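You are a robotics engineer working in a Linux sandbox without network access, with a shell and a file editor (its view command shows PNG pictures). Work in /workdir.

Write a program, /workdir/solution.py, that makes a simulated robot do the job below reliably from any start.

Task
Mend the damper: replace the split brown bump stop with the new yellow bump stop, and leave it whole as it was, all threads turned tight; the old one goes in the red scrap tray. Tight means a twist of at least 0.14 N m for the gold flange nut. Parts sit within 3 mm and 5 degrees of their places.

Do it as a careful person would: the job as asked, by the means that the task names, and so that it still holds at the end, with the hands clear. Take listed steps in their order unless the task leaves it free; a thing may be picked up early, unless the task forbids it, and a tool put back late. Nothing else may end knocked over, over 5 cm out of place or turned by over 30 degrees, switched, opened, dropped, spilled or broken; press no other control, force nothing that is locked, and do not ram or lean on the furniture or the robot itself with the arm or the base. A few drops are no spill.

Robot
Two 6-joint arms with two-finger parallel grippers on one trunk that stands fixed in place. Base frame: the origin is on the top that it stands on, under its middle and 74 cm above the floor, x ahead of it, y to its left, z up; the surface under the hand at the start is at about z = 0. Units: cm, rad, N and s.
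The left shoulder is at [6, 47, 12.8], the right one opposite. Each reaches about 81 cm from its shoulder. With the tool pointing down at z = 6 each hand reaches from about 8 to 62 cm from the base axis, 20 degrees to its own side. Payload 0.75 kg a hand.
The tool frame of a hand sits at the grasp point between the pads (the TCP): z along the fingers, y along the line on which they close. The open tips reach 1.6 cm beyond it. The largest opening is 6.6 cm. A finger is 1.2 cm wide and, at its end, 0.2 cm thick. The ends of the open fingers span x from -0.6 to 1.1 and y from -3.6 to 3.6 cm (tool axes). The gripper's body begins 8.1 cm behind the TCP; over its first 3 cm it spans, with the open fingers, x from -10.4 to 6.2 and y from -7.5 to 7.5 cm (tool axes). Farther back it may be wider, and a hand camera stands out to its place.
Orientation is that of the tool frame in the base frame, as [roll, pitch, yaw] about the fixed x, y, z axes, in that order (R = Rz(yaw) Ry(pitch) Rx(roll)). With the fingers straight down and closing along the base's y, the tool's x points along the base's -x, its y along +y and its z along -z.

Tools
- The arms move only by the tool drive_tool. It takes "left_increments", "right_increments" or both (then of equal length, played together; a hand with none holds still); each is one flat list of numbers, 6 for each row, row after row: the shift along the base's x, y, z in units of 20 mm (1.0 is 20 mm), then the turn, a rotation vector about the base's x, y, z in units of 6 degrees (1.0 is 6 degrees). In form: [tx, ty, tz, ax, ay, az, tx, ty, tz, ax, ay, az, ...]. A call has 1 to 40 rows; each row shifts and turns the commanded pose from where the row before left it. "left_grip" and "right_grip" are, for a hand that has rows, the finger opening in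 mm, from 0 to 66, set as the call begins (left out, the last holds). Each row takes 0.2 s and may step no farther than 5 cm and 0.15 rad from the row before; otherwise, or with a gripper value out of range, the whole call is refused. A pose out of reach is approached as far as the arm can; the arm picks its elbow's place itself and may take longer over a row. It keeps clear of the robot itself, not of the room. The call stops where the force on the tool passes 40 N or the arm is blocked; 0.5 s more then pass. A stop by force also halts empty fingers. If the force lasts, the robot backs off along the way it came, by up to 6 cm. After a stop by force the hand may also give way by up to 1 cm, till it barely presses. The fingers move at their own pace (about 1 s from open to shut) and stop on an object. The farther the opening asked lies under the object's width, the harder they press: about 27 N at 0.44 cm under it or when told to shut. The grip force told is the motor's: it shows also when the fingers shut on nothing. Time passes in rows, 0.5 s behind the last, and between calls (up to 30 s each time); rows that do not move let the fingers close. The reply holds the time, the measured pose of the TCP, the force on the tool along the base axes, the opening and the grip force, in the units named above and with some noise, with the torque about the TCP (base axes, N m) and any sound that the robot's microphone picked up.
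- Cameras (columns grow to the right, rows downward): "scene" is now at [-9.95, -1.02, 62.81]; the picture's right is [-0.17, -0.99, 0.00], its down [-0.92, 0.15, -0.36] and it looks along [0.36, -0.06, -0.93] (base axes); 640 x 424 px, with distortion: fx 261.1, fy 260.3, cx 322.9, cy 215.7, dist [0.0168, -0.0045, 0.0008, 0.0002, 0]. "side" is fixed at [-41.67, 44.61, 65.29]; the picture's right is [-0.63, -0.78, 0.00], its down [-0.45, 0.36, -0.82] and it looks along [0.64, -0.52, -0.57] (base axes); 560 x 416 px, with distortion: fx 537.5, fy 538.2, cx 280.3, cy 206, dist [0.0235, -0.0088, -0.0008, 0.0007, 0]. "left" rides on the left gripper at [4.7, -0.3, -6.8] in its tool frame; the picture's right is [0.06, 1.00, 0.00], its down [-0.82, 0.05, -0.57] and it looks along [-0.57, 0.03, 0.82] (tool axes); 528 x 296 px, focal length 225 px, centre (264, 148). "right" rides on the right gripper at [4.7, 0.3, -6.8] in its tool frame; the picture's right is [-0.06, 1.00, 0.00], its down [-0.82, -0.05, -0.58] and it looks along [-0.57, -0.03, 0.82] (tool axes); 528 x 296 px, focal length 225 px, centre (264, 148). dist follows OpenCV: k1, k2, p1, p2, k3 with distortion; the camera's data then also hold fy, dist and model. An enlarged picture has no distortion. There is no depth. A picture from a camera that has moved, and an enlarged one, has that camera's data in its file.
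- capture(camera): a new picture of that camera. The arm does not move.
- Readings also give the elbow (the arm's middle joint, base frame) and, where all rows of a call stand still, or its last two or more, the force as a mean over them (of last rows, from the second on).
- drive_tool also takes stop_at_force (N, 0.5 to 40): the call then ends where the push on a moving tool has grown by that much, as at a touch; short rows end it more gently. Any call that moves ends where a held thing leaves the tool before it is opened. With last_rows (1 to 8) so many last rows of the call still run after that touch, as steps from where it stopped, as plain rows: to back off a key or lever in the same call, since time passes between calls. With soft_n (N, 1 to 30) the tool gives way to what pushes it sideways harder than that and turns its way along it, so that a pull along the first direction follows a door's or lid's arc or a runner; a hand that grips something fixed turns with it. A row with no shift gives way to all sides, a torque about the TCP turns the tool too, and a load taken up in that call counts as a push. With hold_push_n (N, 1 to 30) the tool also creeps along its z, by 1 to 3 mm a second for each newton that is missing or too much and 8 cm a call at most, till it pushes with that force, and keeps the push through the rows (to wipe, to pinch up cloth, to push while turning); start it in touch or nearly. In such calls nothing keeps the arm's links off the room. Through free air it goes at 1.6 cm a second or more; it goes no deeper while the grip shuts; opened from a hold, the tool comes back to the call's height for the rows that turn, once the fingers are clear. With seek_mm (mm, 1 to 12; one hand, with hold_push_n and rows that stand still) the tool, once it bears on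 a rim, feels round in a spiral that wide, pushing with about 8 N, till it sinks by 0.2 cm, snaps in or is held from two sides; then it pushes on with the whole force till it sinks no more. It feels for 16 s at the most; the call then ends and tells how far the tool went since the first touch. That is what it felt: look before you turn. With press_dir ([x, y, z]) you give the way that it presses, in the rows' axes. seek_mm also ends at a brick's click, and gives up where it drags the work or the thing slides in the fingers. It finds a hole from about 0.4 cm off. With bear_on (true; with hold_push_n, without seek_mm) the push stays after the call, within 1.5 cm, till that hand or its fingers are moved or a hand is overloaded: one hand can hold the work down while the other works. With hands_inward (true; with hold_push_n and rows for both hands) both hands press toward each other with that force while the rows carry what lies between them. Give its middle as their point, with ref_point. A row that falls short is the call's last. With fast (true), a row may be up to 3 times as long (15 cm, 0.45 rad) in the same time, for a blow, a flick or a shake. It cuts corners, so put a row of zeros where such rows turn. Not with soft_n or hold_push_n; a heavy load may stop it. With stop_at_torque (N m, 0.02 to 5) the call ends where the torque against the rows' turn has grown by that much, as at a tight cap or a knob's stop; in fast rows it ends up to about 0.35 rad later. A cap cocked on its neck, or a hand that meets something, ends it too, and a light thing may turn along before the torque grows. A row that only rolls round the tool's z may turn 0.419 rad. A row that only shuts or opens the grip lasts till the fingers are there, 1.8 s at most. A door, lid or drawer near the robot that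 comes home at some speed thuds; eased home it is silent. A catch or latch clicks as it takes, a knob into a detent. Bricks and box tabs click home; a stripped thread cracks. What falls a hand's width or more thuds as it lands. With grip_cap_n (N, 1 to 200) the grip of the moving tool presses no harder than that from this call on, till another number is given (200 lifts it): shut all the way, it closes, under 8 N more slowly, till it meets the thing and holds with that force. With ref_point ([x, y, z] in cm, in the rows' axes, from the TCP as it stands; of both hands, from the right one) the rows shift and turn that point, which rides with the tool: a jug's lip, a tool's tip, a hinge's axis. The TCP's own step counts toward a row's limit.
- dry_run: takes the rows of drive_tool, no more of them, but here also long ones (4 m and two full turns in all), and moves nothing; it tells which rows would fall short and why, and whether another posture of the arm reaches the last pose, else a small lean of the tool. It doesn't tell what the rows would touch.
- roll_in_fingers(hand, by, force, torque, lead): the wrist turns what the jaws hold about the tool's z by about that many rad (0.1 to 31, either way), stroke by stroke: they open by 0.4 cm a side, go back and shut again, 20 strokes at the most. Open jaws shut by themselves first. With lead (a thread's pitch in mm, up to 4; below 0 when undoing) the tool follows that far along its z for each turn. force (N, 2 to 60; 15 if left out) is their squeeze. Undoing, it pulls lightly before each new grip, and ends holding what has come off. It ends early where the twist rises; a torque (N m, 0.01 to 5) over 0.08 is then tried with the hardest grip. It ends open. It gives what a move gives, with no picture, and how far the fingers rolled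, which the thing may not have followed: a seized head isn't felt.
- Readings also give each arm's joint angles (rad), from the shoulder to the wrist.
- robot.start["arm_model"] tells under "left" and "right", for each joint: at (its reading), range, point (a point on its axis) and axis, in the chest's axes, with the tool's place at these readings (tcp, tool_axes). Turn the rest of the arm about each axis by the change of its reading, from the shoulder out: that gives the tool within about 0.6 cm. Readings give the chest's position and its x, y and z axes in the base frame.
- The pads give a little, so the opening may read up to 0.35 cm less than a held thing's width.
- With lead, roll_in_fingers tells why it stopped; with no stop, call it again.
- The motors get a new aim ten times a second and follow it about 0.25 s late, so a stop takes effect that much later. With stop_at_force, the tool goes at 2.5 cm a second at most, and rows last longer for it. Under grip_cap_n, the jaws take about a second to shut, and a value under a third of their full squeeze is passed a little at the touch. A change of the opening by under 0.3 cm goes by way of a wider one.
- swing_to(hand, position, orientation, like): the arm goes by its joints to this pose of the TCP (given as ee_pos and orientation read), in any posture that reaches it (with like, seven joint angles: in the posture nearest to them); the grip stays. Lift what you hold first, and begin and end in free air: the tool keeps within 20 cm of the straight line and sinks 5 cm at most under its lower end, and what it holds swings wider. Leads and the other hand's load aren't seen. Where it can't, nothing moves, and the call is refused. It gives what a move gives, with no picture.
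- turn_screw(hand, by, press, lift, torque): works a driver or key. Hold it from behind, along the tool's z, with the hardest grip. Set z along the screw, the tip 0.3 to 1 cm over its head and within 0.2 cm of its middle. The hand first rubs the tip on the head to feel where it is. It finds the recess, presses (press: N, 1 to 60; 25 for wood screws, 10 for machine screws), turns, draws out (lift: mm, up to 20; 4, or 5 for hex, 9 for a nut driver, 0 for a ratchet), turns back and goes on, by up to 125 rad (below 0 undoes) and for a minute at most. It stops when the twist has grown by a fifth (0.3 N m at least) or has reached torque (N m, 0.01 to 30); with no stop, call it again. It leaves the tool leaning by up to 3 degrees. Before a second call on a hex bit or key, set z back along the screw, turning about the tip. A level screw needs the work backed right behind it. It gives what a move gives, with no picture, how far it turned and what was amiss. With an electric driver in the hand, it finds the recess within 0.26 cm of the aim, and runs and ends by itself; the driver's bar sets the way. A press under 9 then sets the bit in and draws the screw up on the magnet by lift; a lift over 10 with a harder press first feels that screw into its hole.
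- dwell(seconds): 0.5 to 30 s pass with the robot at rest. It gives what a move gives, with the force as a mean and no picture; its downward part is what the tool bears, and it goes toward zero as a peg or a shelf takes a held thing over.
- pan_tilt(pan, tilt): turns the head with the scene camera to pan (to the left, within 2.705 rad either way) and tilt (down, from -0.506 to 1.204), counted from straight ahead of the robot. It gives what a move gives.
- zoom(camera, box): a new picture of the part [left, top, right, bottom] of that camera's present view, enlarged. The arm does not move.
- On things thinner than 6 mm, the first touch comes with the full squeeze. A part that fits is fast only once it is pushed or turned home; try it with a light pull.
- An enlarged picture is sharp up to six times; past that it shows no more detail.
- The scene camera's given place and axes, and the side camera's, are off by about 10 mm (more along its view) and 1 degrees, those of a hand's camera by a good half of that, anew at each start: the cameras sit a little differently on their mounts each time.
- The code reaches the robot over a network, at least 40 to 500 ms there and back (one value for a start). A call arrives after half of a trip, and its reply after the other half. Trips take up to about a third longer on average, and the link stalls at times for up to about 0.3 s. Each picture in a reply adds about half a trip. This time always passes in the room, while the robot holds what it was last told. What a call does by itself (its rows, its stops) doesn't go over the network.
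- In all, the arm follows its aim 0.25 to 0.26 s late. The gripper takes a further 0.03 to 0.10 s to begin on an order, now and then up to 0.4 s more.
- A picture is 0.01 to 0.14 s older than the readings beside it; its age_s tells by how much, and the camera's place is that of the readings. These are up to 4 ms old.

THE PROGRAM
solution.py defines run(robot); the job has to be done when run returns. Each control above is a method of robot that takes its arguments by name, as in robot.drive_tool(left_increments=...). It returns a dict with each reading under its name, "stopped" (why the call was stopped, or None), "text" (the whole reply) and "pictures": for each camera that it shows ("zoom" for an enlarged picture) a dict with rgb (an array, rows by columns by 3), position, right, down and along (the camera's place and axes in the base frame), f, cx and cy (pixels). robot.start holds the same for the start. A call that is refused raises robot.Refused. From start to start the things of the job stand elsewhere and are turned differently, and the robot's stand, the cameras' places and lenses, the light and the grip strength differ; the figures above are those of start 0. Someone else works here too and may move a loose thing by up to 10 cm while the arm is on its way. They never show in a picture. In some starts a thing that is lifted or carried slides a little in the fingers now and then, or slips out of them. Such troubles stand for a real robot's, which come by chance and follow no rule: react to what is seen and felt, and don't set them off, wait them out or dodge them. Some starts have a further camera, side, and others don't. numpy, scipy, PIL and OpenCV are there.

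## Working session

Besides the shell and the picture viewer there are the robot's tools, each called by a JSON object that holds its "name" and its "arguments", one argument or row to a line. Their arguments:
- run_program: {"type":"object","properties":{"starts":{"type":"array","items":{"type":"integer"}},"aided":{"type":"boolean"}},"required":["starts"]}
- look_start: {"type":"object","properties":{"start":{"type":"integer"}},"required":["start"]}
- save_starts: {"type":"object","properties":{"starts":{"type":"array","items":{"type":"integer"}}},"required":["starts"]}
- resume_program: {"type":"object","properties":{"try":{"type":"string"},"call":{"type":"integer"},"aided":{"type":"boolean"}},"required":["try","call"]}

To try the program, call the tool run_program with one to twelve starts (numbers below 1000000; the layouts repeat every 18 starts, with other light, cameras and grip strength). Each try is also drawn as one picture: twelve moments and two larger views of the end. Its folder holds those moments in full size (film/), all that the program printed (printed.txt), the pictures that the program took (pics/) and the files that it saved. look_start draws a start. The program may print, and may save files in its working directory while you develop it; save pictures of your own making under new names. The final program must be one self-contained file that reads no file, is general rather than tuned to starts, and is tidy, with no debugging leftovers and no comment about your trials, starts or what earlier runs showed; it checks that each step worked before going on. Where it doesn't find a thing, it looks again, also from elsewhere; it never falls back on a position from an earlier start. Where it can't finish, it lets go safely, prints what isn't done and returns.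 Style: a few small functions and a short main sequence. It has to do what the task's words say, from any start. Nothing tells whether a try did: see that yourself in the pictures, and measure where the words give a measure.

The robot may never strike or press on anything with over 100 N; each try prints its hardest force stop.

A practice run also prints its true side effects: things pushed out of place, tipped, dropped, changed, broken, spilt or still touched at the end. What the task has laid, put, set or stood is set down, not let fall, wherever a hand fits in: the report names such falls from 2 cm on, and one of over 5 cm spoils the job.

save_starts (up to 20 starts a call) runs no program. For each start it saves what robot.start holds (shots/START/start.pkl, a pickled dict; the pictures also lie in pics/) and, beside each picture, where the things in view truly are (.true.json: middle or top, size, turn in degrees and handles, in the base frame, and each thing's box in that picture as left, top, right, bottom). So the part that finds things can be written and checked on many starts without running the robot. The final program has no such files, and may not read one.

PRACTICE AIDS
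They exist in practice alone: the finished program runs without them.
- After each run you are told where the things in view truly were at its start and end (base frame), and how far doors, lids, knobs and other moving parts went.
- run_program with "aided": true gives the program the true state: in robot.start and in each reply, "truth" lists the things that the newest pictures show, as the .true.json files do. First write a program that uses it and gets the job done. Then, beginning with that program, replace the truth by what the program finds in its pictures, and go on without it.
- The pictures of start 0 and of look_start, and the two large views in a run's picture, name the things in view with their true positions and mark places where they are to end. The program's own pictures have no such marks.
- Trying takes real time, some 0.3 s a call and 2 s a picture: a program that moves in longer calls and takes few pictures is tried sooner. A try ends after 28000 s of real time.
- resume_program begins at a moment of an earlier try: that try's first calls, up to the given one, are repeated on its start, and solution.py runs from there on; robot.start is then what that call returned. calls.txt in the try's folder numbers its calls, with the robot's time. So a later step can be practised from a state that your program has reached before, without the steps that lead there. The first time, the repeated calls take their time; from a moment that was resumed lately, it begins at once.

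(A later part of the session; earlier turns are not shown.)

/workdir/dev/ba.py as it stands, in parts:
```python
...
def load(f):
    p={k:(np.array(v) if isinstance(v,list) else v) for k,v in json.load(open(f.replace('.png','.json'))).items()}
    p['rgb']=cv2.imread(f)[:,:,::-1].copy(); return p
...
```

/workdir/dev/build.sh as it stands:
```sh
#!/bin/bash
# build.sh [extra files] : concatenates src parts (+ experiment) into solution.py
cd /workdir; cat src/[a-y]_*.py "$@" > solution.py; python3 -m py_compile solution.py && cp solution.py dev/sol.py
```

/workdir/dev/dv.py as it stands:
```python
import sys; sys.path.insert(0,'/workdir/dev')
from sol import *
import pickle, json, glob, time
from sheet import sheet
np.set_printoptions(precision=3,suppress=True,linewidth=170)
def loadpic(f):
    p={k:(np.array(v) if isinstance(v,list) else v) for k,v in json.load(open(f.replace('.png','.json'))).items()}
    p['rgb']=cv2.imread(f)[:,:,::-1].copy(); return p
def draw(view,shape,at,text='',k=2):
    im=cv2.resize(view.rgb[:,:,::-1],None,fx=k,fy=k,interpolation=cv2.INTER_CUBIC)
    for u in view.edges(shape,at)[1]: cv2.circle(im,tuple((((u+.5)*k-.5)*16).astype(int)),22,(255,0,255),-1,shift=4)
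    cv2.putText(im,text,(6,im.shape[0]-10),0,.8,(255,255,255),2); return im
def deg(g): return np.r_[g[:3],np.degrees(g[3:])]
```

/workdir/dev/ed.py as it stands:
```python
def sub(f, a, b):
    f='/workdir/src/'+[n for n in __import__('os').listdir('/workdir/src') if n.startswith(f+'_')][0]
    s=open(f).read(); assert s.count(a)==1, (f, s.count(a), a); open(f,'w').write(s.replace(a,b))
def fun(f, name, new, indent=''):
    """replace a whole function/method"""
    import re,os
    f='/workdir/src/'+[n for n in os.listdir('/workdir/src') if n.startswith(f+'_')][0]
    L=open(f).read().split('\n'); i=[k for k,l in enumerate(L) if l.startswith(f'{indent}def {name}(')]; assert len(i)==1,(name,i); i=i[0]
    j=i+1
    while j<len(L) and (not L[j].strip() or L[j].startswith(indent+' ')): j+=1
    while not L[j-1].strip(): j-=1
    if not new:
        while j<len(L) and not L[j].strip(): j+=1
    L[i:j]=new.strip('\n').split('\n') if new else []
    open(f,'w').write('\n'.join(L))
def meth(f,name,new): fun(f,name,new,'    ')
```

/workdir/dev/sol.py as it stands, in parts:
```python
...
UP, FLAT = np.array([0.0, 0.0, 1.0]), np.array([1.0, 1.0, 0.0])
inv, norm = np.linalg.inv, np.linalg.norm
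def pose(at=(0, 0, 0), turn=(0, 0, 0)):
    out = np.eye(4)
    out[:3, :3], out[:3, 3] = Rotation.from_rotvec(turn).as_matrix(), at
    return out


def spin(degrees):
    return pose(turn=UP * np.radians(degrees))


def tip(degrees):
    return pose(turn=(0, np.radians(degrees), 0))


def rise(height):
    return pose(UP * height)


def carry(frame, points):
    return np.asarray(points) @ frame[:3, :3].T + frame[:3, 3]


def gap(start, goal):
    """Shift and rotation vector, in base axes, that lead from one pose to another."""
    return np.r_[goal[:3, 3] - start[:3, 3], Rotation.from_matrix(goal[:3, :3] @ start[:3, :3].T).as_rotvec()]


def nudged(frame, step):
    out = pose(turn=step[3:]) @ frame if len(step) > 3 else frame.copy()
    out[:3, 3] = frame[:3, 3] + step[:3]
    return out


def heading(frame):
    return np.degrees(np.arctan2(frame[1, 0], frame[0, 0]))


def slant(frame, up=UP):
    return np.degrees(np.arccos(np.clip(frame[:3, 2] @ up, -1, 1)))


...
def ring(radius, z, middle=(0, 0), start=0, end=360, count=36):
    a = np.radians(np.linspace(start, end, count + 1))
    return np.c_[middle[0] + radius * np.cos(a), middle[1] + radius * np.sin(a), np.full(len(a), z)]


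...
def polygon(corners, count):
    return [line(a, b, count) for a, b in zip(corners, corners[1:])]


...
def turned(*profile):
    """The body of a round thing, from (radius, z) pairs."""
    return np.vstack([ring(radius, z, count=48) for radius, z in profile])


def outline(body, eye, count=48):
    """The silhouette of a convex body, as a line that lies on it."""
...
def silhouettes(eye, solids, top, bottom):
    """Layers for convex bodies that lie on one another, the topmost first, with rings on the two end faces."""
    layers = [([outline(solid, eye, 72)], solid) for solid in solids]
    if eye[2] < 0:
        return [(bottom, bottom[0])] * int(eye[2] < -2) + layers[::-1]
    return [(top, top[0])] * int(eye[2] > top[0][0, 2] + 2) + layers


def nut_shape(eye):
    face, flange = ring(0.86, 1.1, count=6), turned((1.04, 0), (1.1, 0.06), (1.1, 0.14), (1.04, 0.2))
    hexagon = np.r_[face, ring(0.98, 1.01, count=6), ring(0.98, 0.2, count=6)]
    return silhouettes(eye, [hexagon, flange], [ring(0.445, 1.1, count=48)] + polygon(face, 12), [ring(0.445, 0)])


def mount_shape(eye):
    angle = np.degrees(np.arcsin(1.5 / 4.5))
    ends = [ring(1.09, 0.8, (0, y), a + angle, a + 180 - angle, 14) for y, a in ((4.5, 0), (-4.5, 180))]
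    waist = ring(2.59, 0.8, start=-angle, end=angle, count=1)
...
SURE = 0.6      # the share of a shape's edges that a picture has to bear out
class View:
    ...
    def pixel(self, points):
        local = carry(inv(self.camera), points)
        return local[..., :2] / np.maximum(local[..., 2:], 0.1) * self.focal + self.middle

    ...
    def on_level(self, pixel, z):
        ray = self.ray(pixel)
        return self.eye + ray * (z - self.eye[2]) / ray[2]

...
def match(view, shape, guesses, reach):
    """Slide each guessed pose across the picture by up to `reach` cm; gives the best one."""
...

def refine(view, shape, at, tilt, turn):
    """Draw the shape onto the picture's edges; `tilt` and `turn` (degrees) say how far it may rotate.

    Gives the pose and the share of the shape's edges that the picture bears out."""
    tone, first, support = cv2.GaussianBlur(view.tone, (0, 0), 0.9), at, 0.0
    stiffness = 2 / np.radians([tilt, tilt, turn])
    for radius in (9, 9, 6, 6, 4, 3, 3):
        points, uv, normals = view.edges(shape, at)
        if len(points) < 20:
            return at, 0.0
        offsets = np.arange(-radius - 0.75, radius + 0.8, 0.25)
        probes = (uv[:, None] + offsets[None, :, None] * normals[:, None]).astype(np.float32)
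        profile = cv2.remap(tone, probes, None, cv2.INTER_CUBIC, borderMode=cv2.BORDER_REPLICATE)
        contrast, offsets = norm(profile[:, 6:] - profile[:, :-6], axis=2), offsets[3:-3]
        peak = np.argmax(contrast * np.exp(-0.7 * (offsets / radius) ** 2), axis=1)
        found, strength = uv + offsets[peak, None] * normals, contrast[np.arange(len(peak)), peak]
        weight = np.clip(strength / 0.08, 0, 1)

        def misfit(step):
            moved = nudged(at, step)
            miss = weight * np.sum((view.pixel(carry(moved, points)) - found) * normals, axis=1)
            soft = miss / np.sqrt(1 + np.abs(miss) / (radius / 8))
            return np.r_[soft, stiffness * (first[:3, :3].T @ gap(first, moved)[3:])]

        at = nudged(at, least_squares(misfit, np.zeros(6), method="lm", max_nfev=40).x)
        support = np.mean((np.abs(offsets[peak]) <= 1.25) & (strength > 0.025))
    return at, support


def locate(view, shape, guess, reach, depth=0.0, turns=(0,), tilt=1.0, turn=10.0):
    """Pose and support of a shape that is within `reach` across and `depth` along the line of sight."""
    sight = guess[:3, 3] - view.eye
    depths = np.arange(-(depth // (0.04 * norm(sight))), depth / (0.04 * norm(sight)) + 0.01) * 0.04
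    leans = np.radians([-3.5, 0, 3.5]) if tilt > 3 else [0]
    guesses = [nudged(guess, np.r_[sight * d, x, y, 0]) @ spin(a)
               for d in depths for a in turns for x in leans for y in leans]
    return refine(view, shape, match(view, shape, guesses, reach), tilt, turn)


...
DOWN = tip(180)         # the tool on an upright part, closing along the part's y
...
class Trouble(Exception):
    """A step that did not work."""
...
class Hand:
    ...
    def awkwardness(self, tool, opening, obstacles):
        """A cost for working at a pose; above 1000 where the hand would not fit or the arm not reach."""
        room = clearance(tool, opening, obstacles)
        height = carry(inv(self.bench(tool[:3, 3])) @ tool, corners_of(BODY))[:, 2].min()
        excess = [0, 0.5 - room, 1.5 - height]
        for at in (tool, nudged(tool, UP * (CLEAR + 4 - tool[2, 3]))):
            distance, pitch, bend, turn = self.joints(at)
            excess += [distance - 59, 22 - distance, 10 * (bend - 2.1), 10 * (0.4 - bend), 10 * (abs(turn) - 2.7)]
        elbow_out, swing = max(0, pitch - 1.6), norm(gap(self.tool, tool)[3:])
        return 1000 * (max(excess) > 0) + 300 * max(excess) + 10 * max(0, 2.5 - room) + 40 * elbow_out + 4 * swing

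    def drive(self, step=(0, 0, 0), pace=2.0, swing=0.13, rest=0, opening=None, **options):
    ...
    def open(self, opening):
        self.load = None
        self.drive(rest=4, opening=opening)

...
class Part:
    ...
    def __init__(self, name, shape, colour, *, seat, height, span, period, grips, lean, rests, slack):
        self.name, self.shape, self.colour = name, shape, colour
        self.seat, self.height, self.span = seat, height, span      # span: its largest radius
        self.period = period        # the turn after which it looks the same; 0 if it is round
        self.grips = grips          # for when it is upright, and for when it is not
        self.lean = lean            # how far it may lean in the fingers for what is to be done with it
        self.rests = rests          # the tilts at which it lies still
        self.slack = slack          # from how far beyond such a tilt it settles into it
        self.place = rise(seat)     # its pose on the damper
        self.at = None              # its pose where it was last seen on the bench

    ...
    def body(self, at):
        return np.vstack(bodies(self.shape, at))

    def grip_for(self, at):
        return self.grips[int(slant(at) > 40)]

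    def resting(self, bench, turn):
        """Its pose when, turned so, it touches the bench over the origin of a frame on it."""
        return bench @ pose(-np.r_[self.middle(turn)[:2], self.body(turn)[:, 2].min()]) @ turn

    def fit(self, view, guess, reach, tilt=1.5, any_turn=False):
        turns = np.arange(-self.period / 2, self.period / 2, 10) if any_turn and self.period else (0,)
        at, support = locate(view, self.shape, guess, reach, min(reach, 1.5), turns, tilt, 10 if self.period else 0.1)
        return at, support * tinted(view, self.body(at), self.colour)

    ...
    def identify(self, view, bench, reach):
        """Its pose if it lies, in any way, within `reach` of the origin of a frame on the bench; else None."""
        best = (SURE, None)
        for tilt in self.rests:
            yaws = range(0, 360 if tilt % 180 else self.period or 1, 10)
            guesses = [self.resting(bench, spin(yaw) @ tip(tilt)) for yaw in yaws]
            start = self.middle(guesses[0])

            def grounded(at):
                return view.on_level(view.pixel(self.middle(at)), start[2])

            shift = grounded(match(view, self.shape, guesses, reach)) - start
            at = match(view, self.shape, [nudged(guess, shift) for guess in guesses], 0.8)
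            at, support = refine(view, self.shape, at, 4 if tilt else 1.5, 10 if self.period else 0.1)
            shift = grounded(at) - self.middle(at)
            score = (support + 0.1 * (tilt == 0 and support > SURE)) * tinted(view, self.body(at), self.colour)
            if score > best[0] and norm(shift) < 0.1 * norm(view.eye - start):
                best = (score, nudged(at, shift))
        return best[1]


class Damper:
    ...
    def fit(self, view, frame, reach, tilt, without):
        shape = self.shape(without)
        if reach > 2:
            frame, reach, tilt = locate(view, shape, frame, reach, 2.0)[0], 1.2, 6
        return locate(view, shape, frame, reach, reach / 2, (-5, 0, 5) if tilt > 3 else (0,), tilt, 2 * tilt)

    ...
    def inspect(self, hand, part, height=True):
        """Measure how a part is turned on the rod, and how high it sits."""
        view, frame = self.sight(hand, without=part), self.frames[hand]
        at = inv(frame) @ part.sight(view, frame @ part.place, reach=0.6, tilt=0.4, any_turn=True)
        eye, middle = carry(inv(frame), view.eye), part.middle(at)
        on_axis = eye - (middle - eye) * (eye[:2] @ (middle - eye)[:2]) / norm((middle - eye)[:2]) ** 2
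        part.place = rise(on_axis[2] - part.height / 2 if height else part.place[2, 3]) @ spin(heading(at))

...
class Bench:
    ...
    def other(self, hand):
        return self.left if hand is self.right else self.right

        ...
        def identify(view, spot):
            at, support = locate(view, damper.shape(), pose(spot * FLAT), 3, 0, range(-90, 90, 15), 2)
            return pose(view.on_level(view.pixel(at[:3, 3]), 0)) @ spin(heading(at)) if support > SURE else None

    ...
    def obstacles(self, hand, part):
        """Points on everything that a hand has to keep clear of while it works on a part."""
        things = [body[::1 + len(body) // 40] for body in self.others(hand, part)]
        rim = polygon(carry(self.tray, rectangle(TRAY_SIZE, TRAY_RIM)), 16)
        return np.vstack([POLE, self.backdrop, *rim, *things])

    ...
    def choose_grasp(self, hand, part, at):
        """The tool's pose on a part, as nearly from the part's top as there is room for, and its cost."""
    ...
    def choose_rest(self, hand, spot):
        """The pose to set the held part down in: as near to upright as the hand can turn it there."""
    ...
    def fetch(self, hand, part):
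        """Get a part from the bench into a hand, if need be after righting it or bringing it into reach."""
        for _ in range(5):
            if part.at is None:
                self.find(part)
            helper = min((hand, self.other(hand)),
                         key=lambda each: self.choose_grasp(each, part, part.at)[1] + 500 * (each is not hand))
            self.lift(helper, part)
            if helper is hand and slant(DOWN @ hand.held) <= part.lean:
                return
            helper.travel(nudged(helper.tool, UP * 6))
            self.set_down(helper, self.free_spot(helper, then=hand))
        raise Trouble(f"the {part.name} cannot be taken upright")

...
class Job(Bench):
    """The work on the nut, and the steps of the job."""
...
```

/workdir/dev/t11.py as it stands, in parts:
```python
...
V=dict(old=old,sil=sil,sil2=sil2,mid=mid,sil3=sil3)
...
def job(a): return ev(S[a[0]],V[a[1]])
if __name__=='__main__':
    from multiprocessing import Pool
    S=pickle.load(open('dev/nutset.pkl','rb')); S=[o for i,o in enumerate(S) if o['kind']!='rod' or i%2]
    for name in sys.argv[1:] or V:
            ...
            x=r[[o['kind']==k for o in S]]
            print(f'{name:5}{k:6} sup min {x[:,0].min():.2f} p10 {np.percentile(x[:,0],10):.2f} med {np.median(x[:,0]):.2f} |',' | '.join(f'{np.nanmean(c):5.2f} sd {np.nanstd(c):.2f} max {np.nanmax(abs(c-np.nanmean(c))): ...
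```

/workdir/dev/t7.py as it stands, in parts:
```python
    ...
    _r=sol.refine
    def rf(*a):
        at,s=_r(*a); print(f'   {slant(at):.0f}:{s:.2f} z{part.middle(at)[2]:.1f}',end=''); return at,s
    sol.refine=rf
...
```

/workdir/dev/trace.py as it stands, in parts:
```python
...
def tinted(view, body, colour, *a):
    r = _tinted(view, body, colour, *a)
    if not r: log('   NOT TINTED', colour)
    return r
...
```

```bash
cd /workdir && cat > dev/t12.py <<'EOF'
import t11, inspect, sol
from t11 import *
src=inspect.getsource(sol.refine).replace('tilt, turn):','tilt, turn, radii):').replace('(9, 9, 6, 6, 4, 3, 3)','radii').replace('def refine','def refine2')
exec(src,sol.__dict__); refine2=sol.refine2
def v0(eye): return [(polygon(face,6)+[bore],hexa),([outline(flange,eye,48)],flange)]
def v1(eye): return [(polygon(face,6)+[bore,outline(hexa,eye,36)],hexa),([outline(flange,eye,48)],flange)]
def v2(eye): return [(polygon(face,6)+[bore]+polygon(ring(.98,1.01,count=6),6),hexa),([outline(flange,eye,48)],flange)]
def loc(view, spec, guess, reach, depth, turns, tilt, turn):
    if spec is old: return sol.locate(view,old,guess,reach,depth,turns,tilt,turn)
    shape,mode,radii=spec
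    if mode=='after':
        at,s=sol.locate(view,old,guess,reach,depth,turns,tilt,turn); sight=carry(at,UP)-view.eye
        return max((refine2(view,shape,nudged(at,sight*d),tilt,turn,radii) for d in (0,-.03,.03,-.06,.06)),key=lambda r:r[1])
    sight=guess[:3,3]-view.eye
    depths=np.arange(-(depth//(0.04*norm(sight))),depth/(0.04*norm(sight))+0.01)*0.04
    at=match(view,shape,[nudged(guess,sight*d)@spin(a) for d in depths for a in turns],reach)
    if mode=='small': return refine2(view,shape,at,tilt,turn,radii)
    sight=carry(at,UP)-view.eye
    return max((refine2(view,shape,nudged(at,sight*d),tilt,turn,radii) for d in (0,-.03,.03,-.06,.06)),key=lambda r:r[1])
t11.locate=loc
V.clear(); V.update(a0=(v0,'after',(2,2,2)),a1=(v1,'after',(2,2,2)),s1=(v1,'small',(3,2,2,2)),m1=(v1,'multi',(3,2,2)),s2=(v2,'small',(3,2,2,2)))
if __name__=='__main__':
    from multiprocessing import Pool
    S=pickle.load(open('dev/nutset.pkl','rb')); S=t11.S=[o for i,o in enumerate(S) if o['kind']!='rod' or i%3==0]
    for name in sys.argv[1:] or V:
        r=np.array(Pool(2).map(job,[(i,name) for i in range(len(S))]))
        for k in ('rod','hand','bench'):
            x=r[[o['kind']==k for o in S]]
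            print(f'{name:5}{k:6} sup min {x[:,0].min():.2f} p10 {np.percentile(x[:,0],10):.2f} med {np.median(x[:,0]):.2f} |',' | '.join(f'{np.nanmean(c):5.2f} sd {np.nanstd(c):.2f} max {np.nanmax(abs(c-np.nanmean(c))):.2f}' for c in x.T[1:]))
EOF
time OMP_NUM_THREADS=1 python3 dev/t12.py
```

```text
a0   rod    sup min 0.88 p10 0.94 med 0.98 |  0.06 sd 0.05 max 0.11 |  0.01 sd 0.10 max 0.32 |  0.25 sd 1.68 max 5.15
a0   hand   sup min 0.97 p10 0.99 med 1.00 |  0.01 sd 0.12 max 0.33 | -0.03 sd 0.12 max 0.28 | -0.02 sd 0.32 max 0.70
a0   bench  sup min 0.66 p10 0.93 med 0.98 |  0.08 sd 0.07 max 0.49 | -0.07 sd 0.28 max 1.67 | -0.01 sd 0.61 max 1.96
a1   rod    sup min 0.90 p10 0.92 med 0.96 |  0.05 sd 0.05 max 0.10 |  0.02 sd 0.08 max 0.26 |  0.26 sd 1.59 max 4.85
a1   hand   sup min 0.89 p10 0.96 med 0.99 | -0.01 sd 0.11 max 0.32 |  0.00 sd 0.10 max 0.28 |  0.02 sd 0.38 max 1.07
a1   bench  sup min 0.62 p10 0.93 med 0.97 |  0.05 sd 0.04 max 0.31 | -0.06 sd 0.15 max 0.98 | -0.16 sd 0.62 max 1.66
s1   rod    sup min 0.71 p10 0.75 med 0.94 |  0.02 sd 0.07 max 0.16 |  0.14 sd 0.21 max 0.68 | -0.19 sd 2.70 max 7.11
s1   hand   sup min 0.87 p10 0.93 med 0.98 | -0.02 sd 0.11 max 0.31 |  0.02 sd 0.09 max 0.27 | -0.09 sd 0.42 max 0.91
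s1   bench  sup min 0.58 p10 0.91 med 0.95 |  0.05 sd 0.05 max 0.32 | -0.02 sd 0.14 max 0.95 | -0.09 sd 0.71 max 2.53
m1   rod    sup min 0.77 p10 0.90 med 0.95 |  0.04 sd 0.06 max 0.19 |  0.07 sd 0.14 max 0.72 | -0.15 sd 2.33 max 5.97
m1   hand   sup min 0.89 p10 0.96 med 0.99 | -0.01 sd 0.11 max 0.31 |  0.01 sd 0.11 max 0.34 | -0.08 sd 0.41 max 1.19
m1   bench  sup min 0.62 p10 0.93 med 0.96 |  0.05 sd 0.06 max 0.32 | -0.03 sd 0.15 max 0.89 | -0.11 sd 0.64 max 2.01
s2   rod    sup min 0.87 p10 0.91 med 0.95 |  0.05 sd 0.05 max 0.10 |  0.01 sd 0.09 max 0.51 |  0.28 sd 1.82 max 4.93
s2   hand   sup min 0.91 p10 0.95 med 0.99 | -0.00 sd 0.12 max 0.32 |  0.00 sd 0.12 max 0.30 | -0.01 sd 0.44 max 1.16
s2   bench  sup min 0.62 p10 0.91 med 0.96 |  0.05 sd 0.05 max 0.30 | -0.03 sd 0.14 max 0.92 | -0.08 sd 0.54 max 1.44
real	1m58.534s
user	3m46.694s
sys	0m5.319s
```

```bash
cd /workdir && python3 - <<'EOF'
import sys; sys.path.insert(0,'dev')
from ed import *
fun('b','nut_shape','''
def nut_shape(eye):
    face, chamfer, bore = ring(0.86, 1.1, count=6), ring(0.98, 1.01, count=6), ring(0.445, 1.1, count=24)
    hexagon = np.r_[face, chamfer, ring(0.98, 0.2, count=6)]
    flange = turned((1.04, 0), (1.1, 0.06), (1.1, 0.14), (1.04, 0.2))
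    if eye[2] < 0.5 * norm(eye[:2]):
        return silhouettes(eye, [hexagon, flange], [bore], [bore * FLAT])
    return [(polygon(face, 6) + polygon(chamfer, 6) + [bore], hexagon), ([outline(flange, eye)], flange)]
''')
sub('c','def refine(view, shape, at, tilt, turn):','def refine(view, shape, at, tilt, turn, catch):')
sub('c','''    """Draw the shape onto the picture's edges; `tilt` and `turn` (degrees) say how far it may rotate.

''','''    """Draw the shape onto edges within `catch` pixels; `tilt` and `turn` (degrees) say how far it may rotate.

''')
sub('c','for radius in (9, 9, 6, 6, 4, 3, 3):','for radius in np.minimum((9, 9, 6, 6, 4, 3, 3), catch):')
sub('c','tilt=1.0, turn=10.0):','tilt=1.0, turn=10.0, catch=9):')
sub('c','guesses, reach), tilt, turn)','guesses, reach), tilt, turn, catch)')
sub('f','''        self.place = rise(seat) ''','''        self.freedom = dict(turn=10 if period else 0.1, catch=3 if span < 2 else 9)     # for fitting its shape
        self.place = rise(seat) ''')
sub('f','turns, tilt, 10 if self.period else 0.1)','turns, tilt, **self.freedom)')
sub('f','4 if tilt else 1.5, 10 if self.period else 0.1)','4 if tilt else 1.5, **self.freedom)')
sub('f','''        best = (SURE, None)
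''','''        best = (0.7, None)
''')
sub('f','''            score = (support + 0.1 * (tilt == 0 and support > SURE)) * tinted''','''            score = (support + 0.08 * (tilt == 0)) * tinted''')
sub('f','''            at = match(view, self.shape, [nudged(guess, shift) for guess in guesses], 0.8)
''','''            nearer = [(view.eye - start - shift) * k for k in (-0.04, 0, 0.04)]
            at = match(view, self.shape, [nudged(guess, shift + step) for guess in guesses for step in nearer], 0.8)
''')
sub('d','''10 * (abs(turn) - 2.7)]
        elbow_out, swing = max(0, pitch - 1.6), norm(gap(self.tool, tool)[3:])
''','''10 * (abs(turn) - 2.7)]
        elbow_out, swing = max(0, pitch - 1.6), norm(gap(self.tool, tool)[3:])
        excess.append(30 * elbow_out if self.side == "left" else 0)     # the left shoulder may stand by the wall
''')
sub('g','''            helper = min((hand, self.other(hand)),
                         key=lambda each: self.choose_grasp(each, part, part.at)[1] + 500 * (each is not hand))
''','''            costs = {each: self.choose_grasp(each, part, part.at)[1] for each in (hand, self.other(hand))}
            helper = min(costs, key=lambda each: costs[each] + 500 * (each is not hand))
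            if costs[helper] > 1400:
                raise Trouble(f"the {part.name} lies where no hand can get at it")
''')
EOF
dev/build.sh; cat > dev/t13.py <<'EOF'
import t11, sol
from t11 import *
t11.locate=lambda view,shape,*a: sol.locate(view,shape,*a,catch=9 if shape is old else 3)
V.clear(); V['now']=nut_shape
nut=Job(R).nut
def idt(i):
    o=S[i]; v=o['view']; v.tone=np.sqrt(v.rgb.astype(np.float32)/max(np.percentile(v.rgb,90),1.)).astype(np.float32)
    at=nut.identify(v,pose(v.on_level(v.size/2,.55)*FLAT),2.5); return None if at is None else round(slant(at))
if __name__=='__main__':
    from multiprocessing import Pool
    S=t11.S=pickle.load(open('dev/nutset.pkl','rb'))
    r=np.array(Pool(2).map(job,[(i,'now') for i in range(len(S))]))
    for k in ('rod','hand','bench'):
        x=r[[o['kind']==k for o in S]]
        print(f'{k:6} sup min {x[:,0].min():.2f} p10 {np.percentile(x[:,0],10):.2f} med {np.median(x[:,0]):.2f} |',' | '.join(f'{np.nanmean(c):5.2f} sd {np.nanstd(c):.2f} max {np.nanmax(abs(c-np.nanmean(c))):.2f}' for c in x.T[1:]))
    B=[i for i,o in enumerate(S) if o['kind']=='bench']
    for i,s in zip(B,Pool(2).map(idt,B)): print(S[i]['run'][4:],S[i]['n'],round(S[i]['view'].eye[2]),s,end='; ')
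EOF
OMP_NUM_THREADS=1 python3 dev/t13.py; echo; python3 dev/t7.py | cut -c1-170
```

```text
rod    sup min 0.74 p10 0.84 med 0.90 |  0.04 sd 0.05 max 0.12 |  0.04 sd 0.10 max 0.56 |  0.06 sd 1.74 max 9.60
hand   sup min 0.84 p10 0.88 med 0.93 | -0.00 sd 0.11 max 0.33 |  0.00 sd 0.12 max 0.29 | -0.08 sd 0.52 max 1.22
bench  sup min 0.55 p10 0.85 med 0.91 |  0.05 sd 0.05 max 0.31 | -0.01 sd 0.14 max 0.92 | -0.16 sd 0.64 max 2.07
start0 109 13 0; start0 257 18 0; start0 260 13 0; start0 262 11 0; start1 122 14 0; start1 324 20 0; start1 326 14 1; start1 328 11 0; start2 89 13 1; start2 234 18 1; start2 236 13 1; start2 238 10 1; start3 94 14 1; start3 237 19 0; start3 239 15 1; start3 241 11 1; start4 106 13 1; start5 106 13 1; start5 245 18 0; start5 247 13 1; start5 249 10 0; start6 111 14 0; start6 252 19 0; start6 254 14 1; start6 256 11 1; start7 100 13 1; start8 101 13 1; start8 235 19 0; start8 237 14 1; start8 239 11 1; start9 101 12 1; start9 284 18 180; start9 286 13 2; start9 288 10 2; start10 117 13 1; start10 331 18 0; start10 333 13 1; start10 335 10 1; start11 118 13 1; start11 256 18 0; start4 97 14 1; start4 257 18 0; start4 262 17 1; start4 264 13 1; start4 266 10 1; start4 287 14 1; start4 299 18 0; start4 301 17 1; start4 303 13 1; start4 305 10 1; start4 341 24 107; start7 316 18 1; start7 318 16 1; start7 334 18 0; start7 336 16 1; start7 338 13 1; start7 340 10 1; start7 379 18 0; start7 381 16 1; start7 383 12 1; start7 385 10 1; start7 400 13 1; start7 403 18 1; start7 406 17 1; start7 408 13 1; start7 410 10 1; Traceback (most recent call last):
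  File "/workdir/dev/t7.py", line 23, in <module>
    at=part.identify(v,pose((*xy,0)),4)
  File "/workdir/dev/sol.py", line 650, in identify
    at, support = refine(view, self.shape, at, 4 if tilt else 1.5, **self.freedom)
                  ~~~~~~^^^^^^^^^^^^^^^^^^^^^^^^^^^^^^^^^^^^^^^^^^^^^^^^^^^^^^^^^^
TypeError: rf() got an unexpected keyword argument 'turn'
```

```bash
cd /workdir && sed -i 's/def rf(\*a):/def rf(*a,**k):/; s/at,s=_r(\*a);/at,s=_r(*a,**k);/' dev/t7.py && cat > dev/t14.py <<'EOF'
from t7 import *
import sol
S=[o for o in pickle.load(open('dev/nutset.pkl','rb')) if o['kind']=='bench' and (o['run'][4:]=='start9' or o['view'].eye[2]>17.5)]
nut=Job(R).nut; _r=sol.refine; ims=[]
def rf(v,*a,**k):
    at,s=_r(v,*a,**k); print(f'   {slant(at):.0f}:{s:.2f}',end='')
    if o['n']==284: ims.append(draw(v,nut.shape,at,'',4)[350:850,800:1300])
    return at,s
sol.refine=rf
for o in S:
    v=o['view']; v.tone=np.sqrt(v.rgb.astype(np.float32)/max(np.percentile(v.rgb,90),1.)).astype(np.float32)
    nut.identify(v,pose(v.on_level(v.size/2,.55)*FLAT),2.5); print(o['run'],o['n'])
cv2.imwrite('pics/b.png',np.hstack(ims))
EOF
python3 dev/t14.py;  python3 dev/t7.py | cut -c1-170
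```

```text
   0:0.87   108:0.68   179:0.78020_start0 257
   0:0.91   111:0.65   180:0.85020_start1 324
   1:0.91   110:0.64   180:0.86020_start2 234
   0:0.83   108:0.55   179:0.84020_start3 237
   0:0.86   108:0.63   180:0.85020_start5 245
   0:0.88   108:0.62   179:0.78020_start6 252
   0:0.90   109:0.67   180:0.84020_start8 235
   1:0.83   107:0.52   179:0.81020_start9 101
   1:0.70   110:0.63   180:0.85020_start9 284
   2:0.74   108:0.47   178:0.73020_start9 286
   2:0.87   112:0.58   177:0.61020_start9 288
   0:0.87   107:0.61   180:0.80020_start10 331
   0:0.75   109:0.61   180:0.83020_start11 256
   0:0.90   108:0.58   179:0.85021_start4 257
   0:0.92   108:0.58   179:0.82021_start4 299
   0:0.42   107:0.82   179:0.62021_start4 341
   1:0.91   109:0.57   179:0.81021_start7 316
   0:0.94   109:0.57   179:0.85021_start7 334
   0:0.86   108:0.64   179:0.86021_start7 379
   1:0.83   109:0.58   179:0.84021_start7 403
   0:0.40 z0.2   80:0.88 z2.5   174:0.42 z8.3  -> 020_start4/pics/234_zoom.png yellow stop (array([ -6. , -11.4,   2.2]), 80) 1.3s
   1:0.42 z4.5   80:0.78 z-0.9   176:0.32 z3.0  -> 020_start7/pics/206_zoom.png yellow stop (array([ 9.3, -2.5,  2.2]), 80) 1.2s
   0:0.51 z3.8   77:0.81 z3.4   178:0.39 z1.4  -> 020_start7/pics/223_zoom.png yellow stop (array([11.5,  0.9,  2.2]), 77) 0.9s
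   0:0.48 z2.4   78:0.90 z2.6   178:0.30 z2.6  -> 020_start7/pics/237_zoom.png yellow stop (array([ 9.5, -0.7,  2.2]), 78) 0.9s
   1:0.92 z2.7   80:0.28 z2.5   164:0.54 z5.8  -> 020_start4/pics/205_zoom.png yellow stop (array([  1.1, -14.3,   2.8]), 1) 1.0s
   0:0.93 z2.9   84:0.24 z6.5   172:0.44 z12.9  -> 020_start4/pics/199_zoom.png yellow stop (array([  0.7, -11.7,   2.8]), 0) 1.4s
   0:0.81 z-4.3   81:0.41 z-0.9   174:0.69 z3.7  -> 020_start4/pics/247_zoom.png yellow stop None 1.0s
   1:1.00 z-0.9   177:0.66 z-5.8  -> 020_start9/pics/275_zoom.png mount (array([ 17.3, -25.1,   1.2]), 1) 0.8s
   1:0.41 z-1.5   178:0.51 z-1.2  -> 020_start9/pics/273_zoom.png mount None 0.9s
   0:0.76 z1.3   109:0.61 z0.6   180:0.83 z-0.3  -> 020_start11/pics/296_zoom.png nut (array([ 13.4, -12.6,   0.6]), 0) 1.1s
   1:0.93 z0.3   77:0.54 z0.0   179:0.45 z9.7  -> 020_start10/pics/217_zoom.png brown stop (array([19.3, 12.9,  2.8]), 1) 1.4s
   3:0.85 z2.8   84:0.46 z3.7   173:0.47 z5.4  -> 020_start10/pics/221_zoom.png brown stop (array([23.9, 14.2,  2.8]), 3) 1.1s
   3:1.00 z2.7   178:0.73 z1.2  -> 020_start9/pics/256_zoom.png mount (array([ 13. , -26.7,   1.2]), 3) 0.6s
   1:0.53 z2.6   177:0.72 z1.0  -> 015_start0/pics/323_zoom.png mount (array([26. ,  1.1,  1. ]), 177) 0.7s
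   0:0.35 z-0.8   177:0.76 z1.0  -> 015_start0/pics/322_zoom.png mount (array([26.,  1.,  1.]), 177) 0.6s
```

View /workdir/pics/b.png

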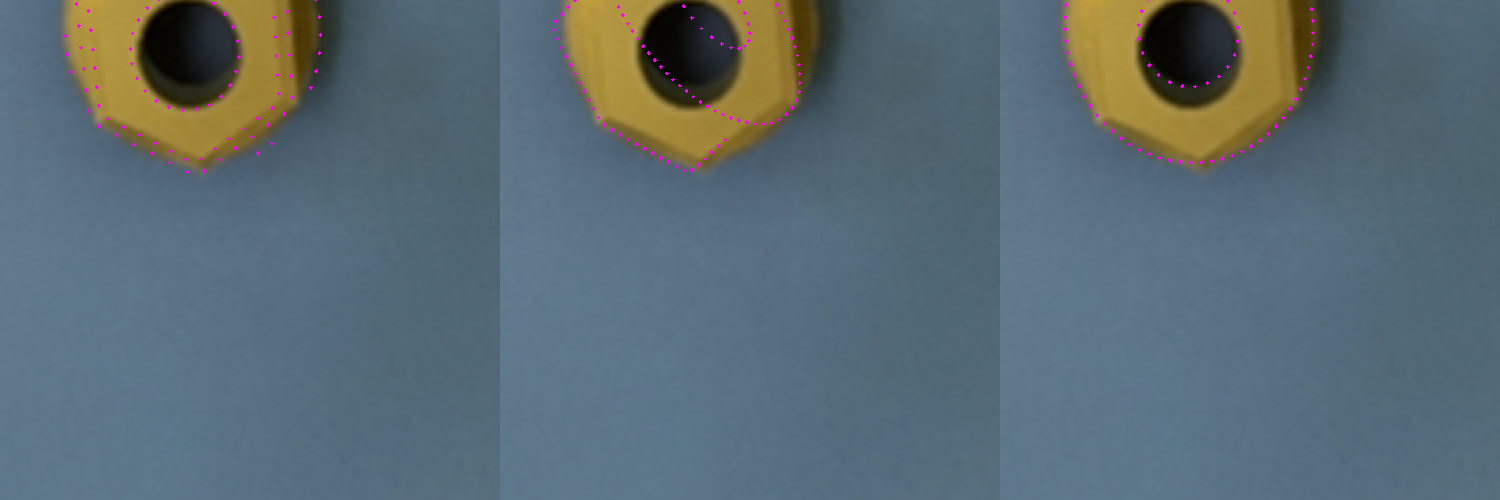

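```bash
cd /workdir && python3 - <<'EOF'
import sys; sys.path.insert(0,'dev')
from ed import *
meth('f','identify','''
    def identify(self, view, bench, reach):
        """Its pose if it lies, in any way, within `reach` of the origin of a frame on the bench; else None."""
        fits = [(0.7, None)]
        for tilt in self.rests:
            yaws = range(0, 360 if tilt % 180 else self.period or 1, 10)
            guesses = [self.resting(bench, spin(yaw) @ tip(tilt)) for yaw in yaws]
            start = self.middle(guesses[0])

            def grounded(at):
                return view.on_level(view.pixel(self.middle(at)), start[2])

            middle = grounded(match(view, self.shape, guesses, reach))
            steps = [middle - start + (view.eye - middle) * nearer for nearer in (-0.04, 0, 0.04)]
            at = match(view, self.shape, [nudged(guess, step) for guess in guesses for step in steps], 0.8)
            at, support = refine(view, self.shape, at, 4 if tilt else 1.5, **self.freedom)
            shift = grounded(at) - self.middle(at)
            if norm(shift) < 0.1 * norm(view.eye - start) and tinted(view, self.body(at), self.colour):
                if tilt == 0 and support > 0.65:
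                    return nudged(at, shift)
                fits.append((support, nudged(at, shift)))
        return max(fits, key=lambda fit: fit[0])[1]
''')
EOF
dev/build.sh; python3 dev/t7.py | cut -c1-170 | tail -7; dev/build.sh dev/trace.py
```

```text
   1:0.41 z-1.5   178:0.51 z-1.2  -> 020_start9/pics/273_zoom.png mount None 1.2s
   0:0.76 z1.3  -> 020_start11/pics/296_zoom.png nut (array([ 13.4, -12.6,   0.6]), 0) 0.3s
   1:0.93 z0.3  -> 020_start10/pics/217_zoom.png brown stop (array([19.3, 12.9,  2.8]), 1) 0.2s
   3:0.85 z2.8  -> 020_start10/pics/221_zoom.png brown stop (array([23.9, 14.2,  2.8]), 3) 0.2s
   3:1.00 z2.7  -> 020_start9/pics/256_zoom.png mount (array([ 13. , -26.7,   1.2]), 3) 0.3s
   1:0.53 z2.6   177:0.72 z1.0  -> 015_start0/pics/323_zoom.png mount (array([26. ,  1.1,  1. ]), 177) 0.7s
   0:0.35 z-0.8   177:0.76 z1.0  -> 015_start0/pics/322_zoom.png mount (array([26.,  1.,  1.]), 177) 0.7s
```

{"name": "run_program", "arguments": {
  "starts": [11,12,13,14],
  "aided": true
}}

```text
start 11: the program ran to its end; ended at 733 s after 427 calls; force stops 0; side effects: none; picture: runs/023_start11/film.png
truly, at the start (base frame, cm): yellow bump stop middle [30.7, -11.2, 2.8], turned 124.0 degrees; top mount middle [23.0, 0.0, 9.2], turned -90.0 degrees; gold flange nut middle [23.0, 0.0, 10.9], turned -90.0 degrees; split brown bump stop middle [23.0, 0.0, 4.6], turned -90.0 degrees; scrap top [24.5, 24.0, 0.4], turned -90.0 degrees; red scrap tray middle [24.5, 24.0, 1.8], turned -90.0 degrees; leaflet middle [50.3, -4.1, 13.3], turned -93.0 degrees
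truly, at the end (base frame, cm): yellow bump stop middle [23.0, 0.0, 4.6], turned 120.0 degrees; top mount middle [23.0, 0.0, 9.2], turned 90.0 degrees; gold flange nut middle [23.0, 0.0, 10.9], turned 69.0 degrees; split brown bump stop middle [23.6, 24.2, 3.2], turned -92.0 degrees; scrap top [24.5, 24.0, 0.4], turned -90.0 degrees; red scrap tray middle [24.5, 24.0, 1.8], turned -90.0 degrees; leaflet middle [50.3, -4.1, 13.3], turned -93.0 degrees

start 12: the program ran to its end; ended at 701 s after 417 calls; force stops 0; side effects: none; picture: runs/023_start12/film.png
truly, at the start (base frame, cm): yellow bump stop middle [7.2, -14.2, 2.8], turned 28.0 degrees; top mount middle [23.0, -10.0, 9.2], turned -90.0 degrees; gold flange nut middle [23.0, -10.0, 10.9], turned -90.0 degrees; split brown bump stop middle [23.0, -10.0, 4.6], turned -90.0 degrees; scrap top [24.5, 14.0, 0.4], turned -90.0 degrees; red scrap tray middle [24.5, 14.0, 1.8], turned -90.0 degrees; leaflet middle [46.3, -10.7, 13.3], turned -98.0 degrees
truly, at the end (base frame, cm): yellow bump stop middle [23.0, -10.0, 4.6], turned 56.0 degrees; top mount middle [23.0, -10.0, 9.2], turned -91.0 degrees; gold flange nut middle [23.0, -10.0, 10.9], turned 125.0 degrees; split brown bump stop middle [23.9, 12.9, 3.2], turned -52.0 degrees; scrap top [24.6, 13.9, 0.4], turned -90.0 degrees; red scrap tray middle [24.6, 13.9, 1.8], turned -90.0 degrees; leaflet middle [46.3, -10.7, 13.3], turned -98.0 degrees; carton of spacers middle [55.5, 42.0, 2.1], turned -83.0 degrees
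refit: the mount is not where it should be

start 13: the program ran to its end; ended at 749 s after 409 calls; force stops 0; side effects: none; picture: runs/023_start13/film.png
truly, at the start (base frame, cm): yellow bump stop middle [21.1, -24.4, 2.8], turned 105.0 degrees; top mount middle [18.0, -10.0, 9.2], turned -90.0 degrees; gold flange nut middle [18.0, -10.0, 10.9], turned -90.0 degrees; split brown bump stop middle [18.0, -10.0, 4.6], turned -90.0 degrees; scrap top [19.5, 14.0, 0.4], turned -90.0 degrees; carton of spacers middle [50.5, 42.0, 2.1], turned -83.0 degrees; carton of gaiters middle [59.0, 44.0, 1.5], turned -87.0 degrees; carton of bushes middle [59.5, 33.0, 1.8], turned -92.0 degrees; leaflet middle [40.7, -5.1, 13.3], turned -93.0 degrees; carton of split pins middle [59.0, -52.0, 1.5], turned -94.0 degrees
truly, at the end (base frame, cm): yellow bump stop middle [18.0, -10.0, 4.6], turned 107.0 degrees; top mount middle [18.0, -10.0, 9.2], turned -91.0 degrees; gold flange nut middle [18.0, -10.0, 10.9], turned 134.0 degrees; split brown bump stop middle [20.9, 15.6, 3.2], turned -56.0 degrees; scrap top [19.6, 13.9, 0.4], turned -90.0 degrees; red scrap tray middle [19.6, 13.9, 1.8], turned -90.0 degrees; leaflet middle [40.7, -5.1, 13.3], turned -93.0 degrees; carton of spacers middle [50.5, 42.0, 2.1], turned -83.0 degrees; carton of bushes middle [59.5, 33.0, 1.8], turned -92.0 degrees; carton of gaiters middle [59.0, 44.0, 1.5], turned -87.0 degrees

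start 14: the program ran to its end; ended at 641 s after 390 calls; force stops 0; side effects: none; picture: runs/023_start14/film.png
truly, at the start (base frame, cm): yellow bump stop middle [14.4, -17.4, 2.8], turned 143.0 degrees; top mount middle [13.0, -5.0, 9.2], turned -90.0 degrees; gold flange nut middle [13.0, -5.0, 10.9], turned -90.0 degrees; split brown bump stop middle [13.0, -5.0, 4.6], turned -90.0 degrees; scrap top [14.5, 19.0, 0.4], turned -90.0 degrees; leaflet middle [42.9, 8.1, 13.3], turned -88.0 degrees; red scrap tray middle [14.5, 19.0, 1.8], turned -90.0 degrees
truly, at the end (base frame, cm): yellow bump stop middle [13.0, -5.0, 4.6], turned 146.0 degrees; top mount middle [13.0, -5.0, 9.2], turned -91.0 degrees; gold flange nut middle [13.0, -5.0, 10.9], turned 20.0 degrees; split brown bump stop middle [14.9, 17.9, 3.2], turned -93.0 degrees; scrap top [14.4, 19.1, 0.4], turned -90.0 degrees; leaflet middle [42.9, 8.1, 13.3], turned -88.0 degrees; red scrap tray middle [14.4, 19.1, 1.8], turned -90.0 degrees; carton of spacers middle [45.5, 47.0, 2.1], turned -83.0 degrees; carton of bushes middle [54.5, 38.0, 1.8], turned -92.0 degrees; carton of split pins middle [54.0, -47.0, 1.5], turned -94.0 degrees; carton of gaiters middle [54.0, 49.0, 1.5], turned -87.0 degrees
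refit: the mount is not where it should be
```

```bash
cd /workdir; for s in 11 12 13 14; do echo == $s; grep -E ' step |SLOW|TROUBLE in (lift|survey)|SOUND|find mount|survey right mount|straighten|STOP' runs/023_start$s/trace.txt | sed "s/{'yellow': ([^)]*), //; s/, 'nut.*//" | cut -c1-150; done
```

```text
== 11
[178 289s]    survey right mount   [  7.83 -15.97   0.55] h75 s3 'mount': ([8.5, -16.2, 1.2], 167.0, 0)
[241 396s] STOP stopped in row 20 (right hand): it sank and bears again, or is held from two sides; the commanded pose is now  [27.21, 23.32, 26.66] [
[257 421s]    survey right mount   [  7.57 -15.89   0.55] h75 s3 'mount': ([8.5, -16.2, 1.2], 167.0, 0)
[292 466s] > straighten mount
[408 700s] STOP stopped in row 13 (right hand): the torque grew by the amount asked; the commanded pose is now the measured on [27.2, 23.31, 26.62] [2
[409 702s]    step -0.75 0.1 1.6
[410 704s]    step -0.71 0.117 1.6
[411 706s]    step -0.68 0.166 1.6
[412 708s]    step -0.64 0.174 1.6
[413 710s]    step -0.61 0.146 1.6
[414 711s]    step -0.57 0.195 1.6
[415 713s]    step -0.53 0.274 1.6
[416 715s]    step -0.49 0.22 1.6
== 12
[142 239s]    survey right mount   [ 25.77 -33.53   0.31] h0 s1 'mount': ([25.8, -34.0, 1.2], -89.0, 0)
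[224 365s]    survey right mount   [ 25.82 -33.46   0.31] h0 s1 'mount': ([25.8, -34.0, 1.2], -89.0, 0)
[228 368s] TROUBLE in lift right mount the mount is not where it should be
[238 383s]    find mount [ 27.16 -36.75   0.31] h3 s1 'mount': ([27.6, -38.8, 1.2], -87.0, 0)
[242 393s]    survey right mount   [ 27.61 -38.36   0.31] h1 s1 'mount': ([27.6, -38.8, 1.2], -87.0, 0)
[269 427s] > straighten mount
[396 668s] STOP stopped in row 5 (right hand): the torque grew by the amount asked; the commanded pose is now the measured one [26.83, 23.57, 26.89] [
[397 670s]    step -1.74 0.068 1.61
[398 672s]    step -1.69 0.109 1.61
[399 673s]    step -1.66 0.153 1.61
[400 675s]    step -1.62 0.15 1.61
[401 677s]    step -1.58 0.161 1.61
[402 679s]    step -1.55 0.202 1.61
[403 680s]    step -1.51 0.292 1.61
[404 682s]    step -1.47 0.302 1.61
== 13
[140 251s]    survey right mount   [ 11.8  -24.02  -0.02] h0 s3 'mount': ([11.8, -25.6, 1.2], -92.0, 0)
[235 402s]    survey right mount   [ 11.99 -24.27  -0.02] h-0 s3 'mount': ([11.8, -25.6, 1.2], -92.0, 0)
[269 448s] > straighten mount
[383 701s] STOP stopped in row 7 (right hand): the torque grew by the amount asked; the commanded pose is now the measured one [27.0, 23.15, 26.71] [1
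[384 703s]    step -1.81 0.077 1.6
[385 705s]    step -1.77 0.11 1.6
[386 707s]    step -1.74 0.109 1.6
[387 709s]    step -1.7 0.161 1.6
[388 711s]    step -1.65 0.128 1.6
[389 713s]    step -1.62 0.163 1.64
[390 715s]    step -1.58 0.123 1.64
[391 717s]    step -1.54 0.162 1.64
[392 719s]    step -1.49 0.136 1.64
[393 721s]    step -1.45 0.141 1.64
[394 723s]    step -1.41 0.124 1.64
[395 725s]    step -1.37 0.175 1.6
[396 727s]    step -1.34 0.238 1.6
[397 728s]    step -1.3 0.315 1.6
== 14
[141 226s]    survey right mount   [ 21.15 -29.82  -0.15] h119 s2 'mount': ([20.5, -29.4, 1.2], -153.0, 0)
[220 342s]    survey right mount   [ 21.29 -30.01  -0.15] h119 s2 'mount': ([20.5, -29.4, 1.2], -153.0, 0)
[224 345s] TROUBLE in lift right mount the mount is not where it should be
[234 361s]    find mount [ 26.59 -32.79  -0.15] h122 s2 'mount': ([24.6, -32.7, 1.2], -150.0, 0)
[238 371s]    survey right mount   [ 25.2  -33.42  -0.15] h123 s2 'mount': ([24.6, -32.7, 1.2], -150.0, 0)
[264 406s] STOP stopped in row 20 (right hand): it sank and bears again, or is held from two sides; the commanded pose is now  [27.18, 23.35, 26.61] [
[274 416s] > straighten mount
[369 608s] STOP stopped in row 10 (right hand): the torque grew by the amount asked; the commanded pose is now the measured on [27.21, 23.35, 26.6] [1
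[370 610s]    step -1.8 0.129 1.61
[371 612s]    step -1.76 0.117 1.61
[372 614s]    step -1.72 0.089 1.61
[373 616s]    step -1.69 0.127 1.61
[374 617s]    step -1.65 0.149 1.61
[375 619s]    step -1.61 0.195 1.61
[376 621s]    step -1.57 0.238 1.61
[377 622s]    step -1.54 0.238 1.61
```

```bash
cd /workdir && dev/build.sh && cat > dev/t15.py <<'EOF'
from t7 import *
import collections
def mk(dx,dy):
    job=Job(R); job.backdrop=np.array([(36+z/2,y,z) for y in range(-20,10,2) for z in range(0,28,4)],float); job.tray=pose((dx+1.5,dy+24,0))
    for h in (job.left,job.right): job.damper.frames[h]=pose((dx,dy,0))
    job.damper.parts=[]; return job
def sim(a):
    name,tilt,seed=a; rng=np.random.default_rng(seed)
    dx,dy=rng.choice([13,18,23]),rng.choice([0,-5,-10]); job=mk(dx,dy); part=getattr(job,name)
    if name!='new': job.damper.parts=[job.new]
    while True:
        p=np.array([rng.uniform(-3,33),rng.uniform(-32,8),0])
        if norm(p-[dx,dy,0])>8+part.span/2 and norm(p)>10 and (abs(p[0]-dx-1.5)>10 or p[1]<dy+12): break
    part.at=part.resting(pose(p),spin(rng.uniform(0,360))@tip(tilt)); out=[]; hand=job.right
    for k in range(5):
        c={e:job.choose_grasp(e,part,part.at) for e in (job.right,job.left)}; h=min(c,key=lambda e:c[e][1]+500*(e is not hand))
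        if c[h][1]>1400: out.append('X'); break
        tool=part.at@c[h][0]; h.held=inv(c[h][0]); h.load=part; h.grip=part.grip_for(part.at)
        out.append(f"{h.side[0]}{slant(tool@DOWN):.0f}/{slant(DOWN@h.held):.0f}"+'!'*(c[h][1]>1000))
        if h is hand and slant(DOWN@h.held)<=part.lean: out.append('ok'); break
        spot=pose((14,-25,0)) if h is hand else pose((dx-9,dy+14,0))
        g=job.choose_rest(h,spot); s=slant(g); out.append(f"rest{s:.0f}(t{slant(g@inv(h.held)@DOWN):.0f})"+'!'*(h.awkwardness(g@inv(h.held),6,job.obstacles(h,part))>1000))
        if s<=part.slack+1: part.at=part.resting(spot,spin(heading(g)))
        else:
            r=min(part.rests,key=lambda r:abs(r-s)); ax=g[:3,2]; part.at=part.resting(spot,spin(np.degrees(np.arctan2(ax[1],ax[0])))@tip(r))
        h.load=None
    return f"{name} {tilt} d({dx},{dy}) p{p[:2].round()} "+' '.join(out)
if __name__=='__main__':
    from multiprocessing import Pool
    t=time.time()
    for l in Pool(2).map(sim,[(n,t_,s) for n,t_,k in (('new',79,20),('new',180,5),('mount',180,8),('nut',107,8),('nut',180,4)) for s in range(k)]): print(l)
    print(time.time()-t)
EOF
OMP_NUM_THREADS=1 python3 dev/t15.py
```

```text
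multiprocessing.pool.RemoteTraceback: 
"""
Traceback (most recent call last):
  File "/workdir/dev/t15.py", line 19, in sim
    out.append(f"{h.side[0]}{slant(tool@DOWN):.0f}/{slant(DOWN@h.held):.0f}"+'!'*(c[h][1]>1000))
                                                                             ~~~^^~~~~~~~~~~~~~
TypeError: can't multiply sequence by non-int of type 'numpy.bool'
"""

The above exception was the direct cause of the following exception:

Traceback (most recent call last):
  File "/workdir/dev/t15.py", line 31, in <module>
    for l in Pool(2).map(sim,[(n,t_,s) for n,t_,k in (('new',79,20),('new',180,5),('mount',180,8),('nut',107,8),('nut',180,4)) for s in range(k)]): print(l)
             ~~~~~~~~~~~^^^^^^^^^^^^^^^^^^^^^^^^^^^^^^^^^^^^^^^^^^^^^^^^^^^^^^^^^^^^^^^^^^^^^^^^^^^^^^^^^^^^^^^^^^^^^^^^^^^^^^^^^^^^^^^^^^^^^^^^^^
TypeError: can't multiply sequence by non-int of type 'numpy.bool'
```

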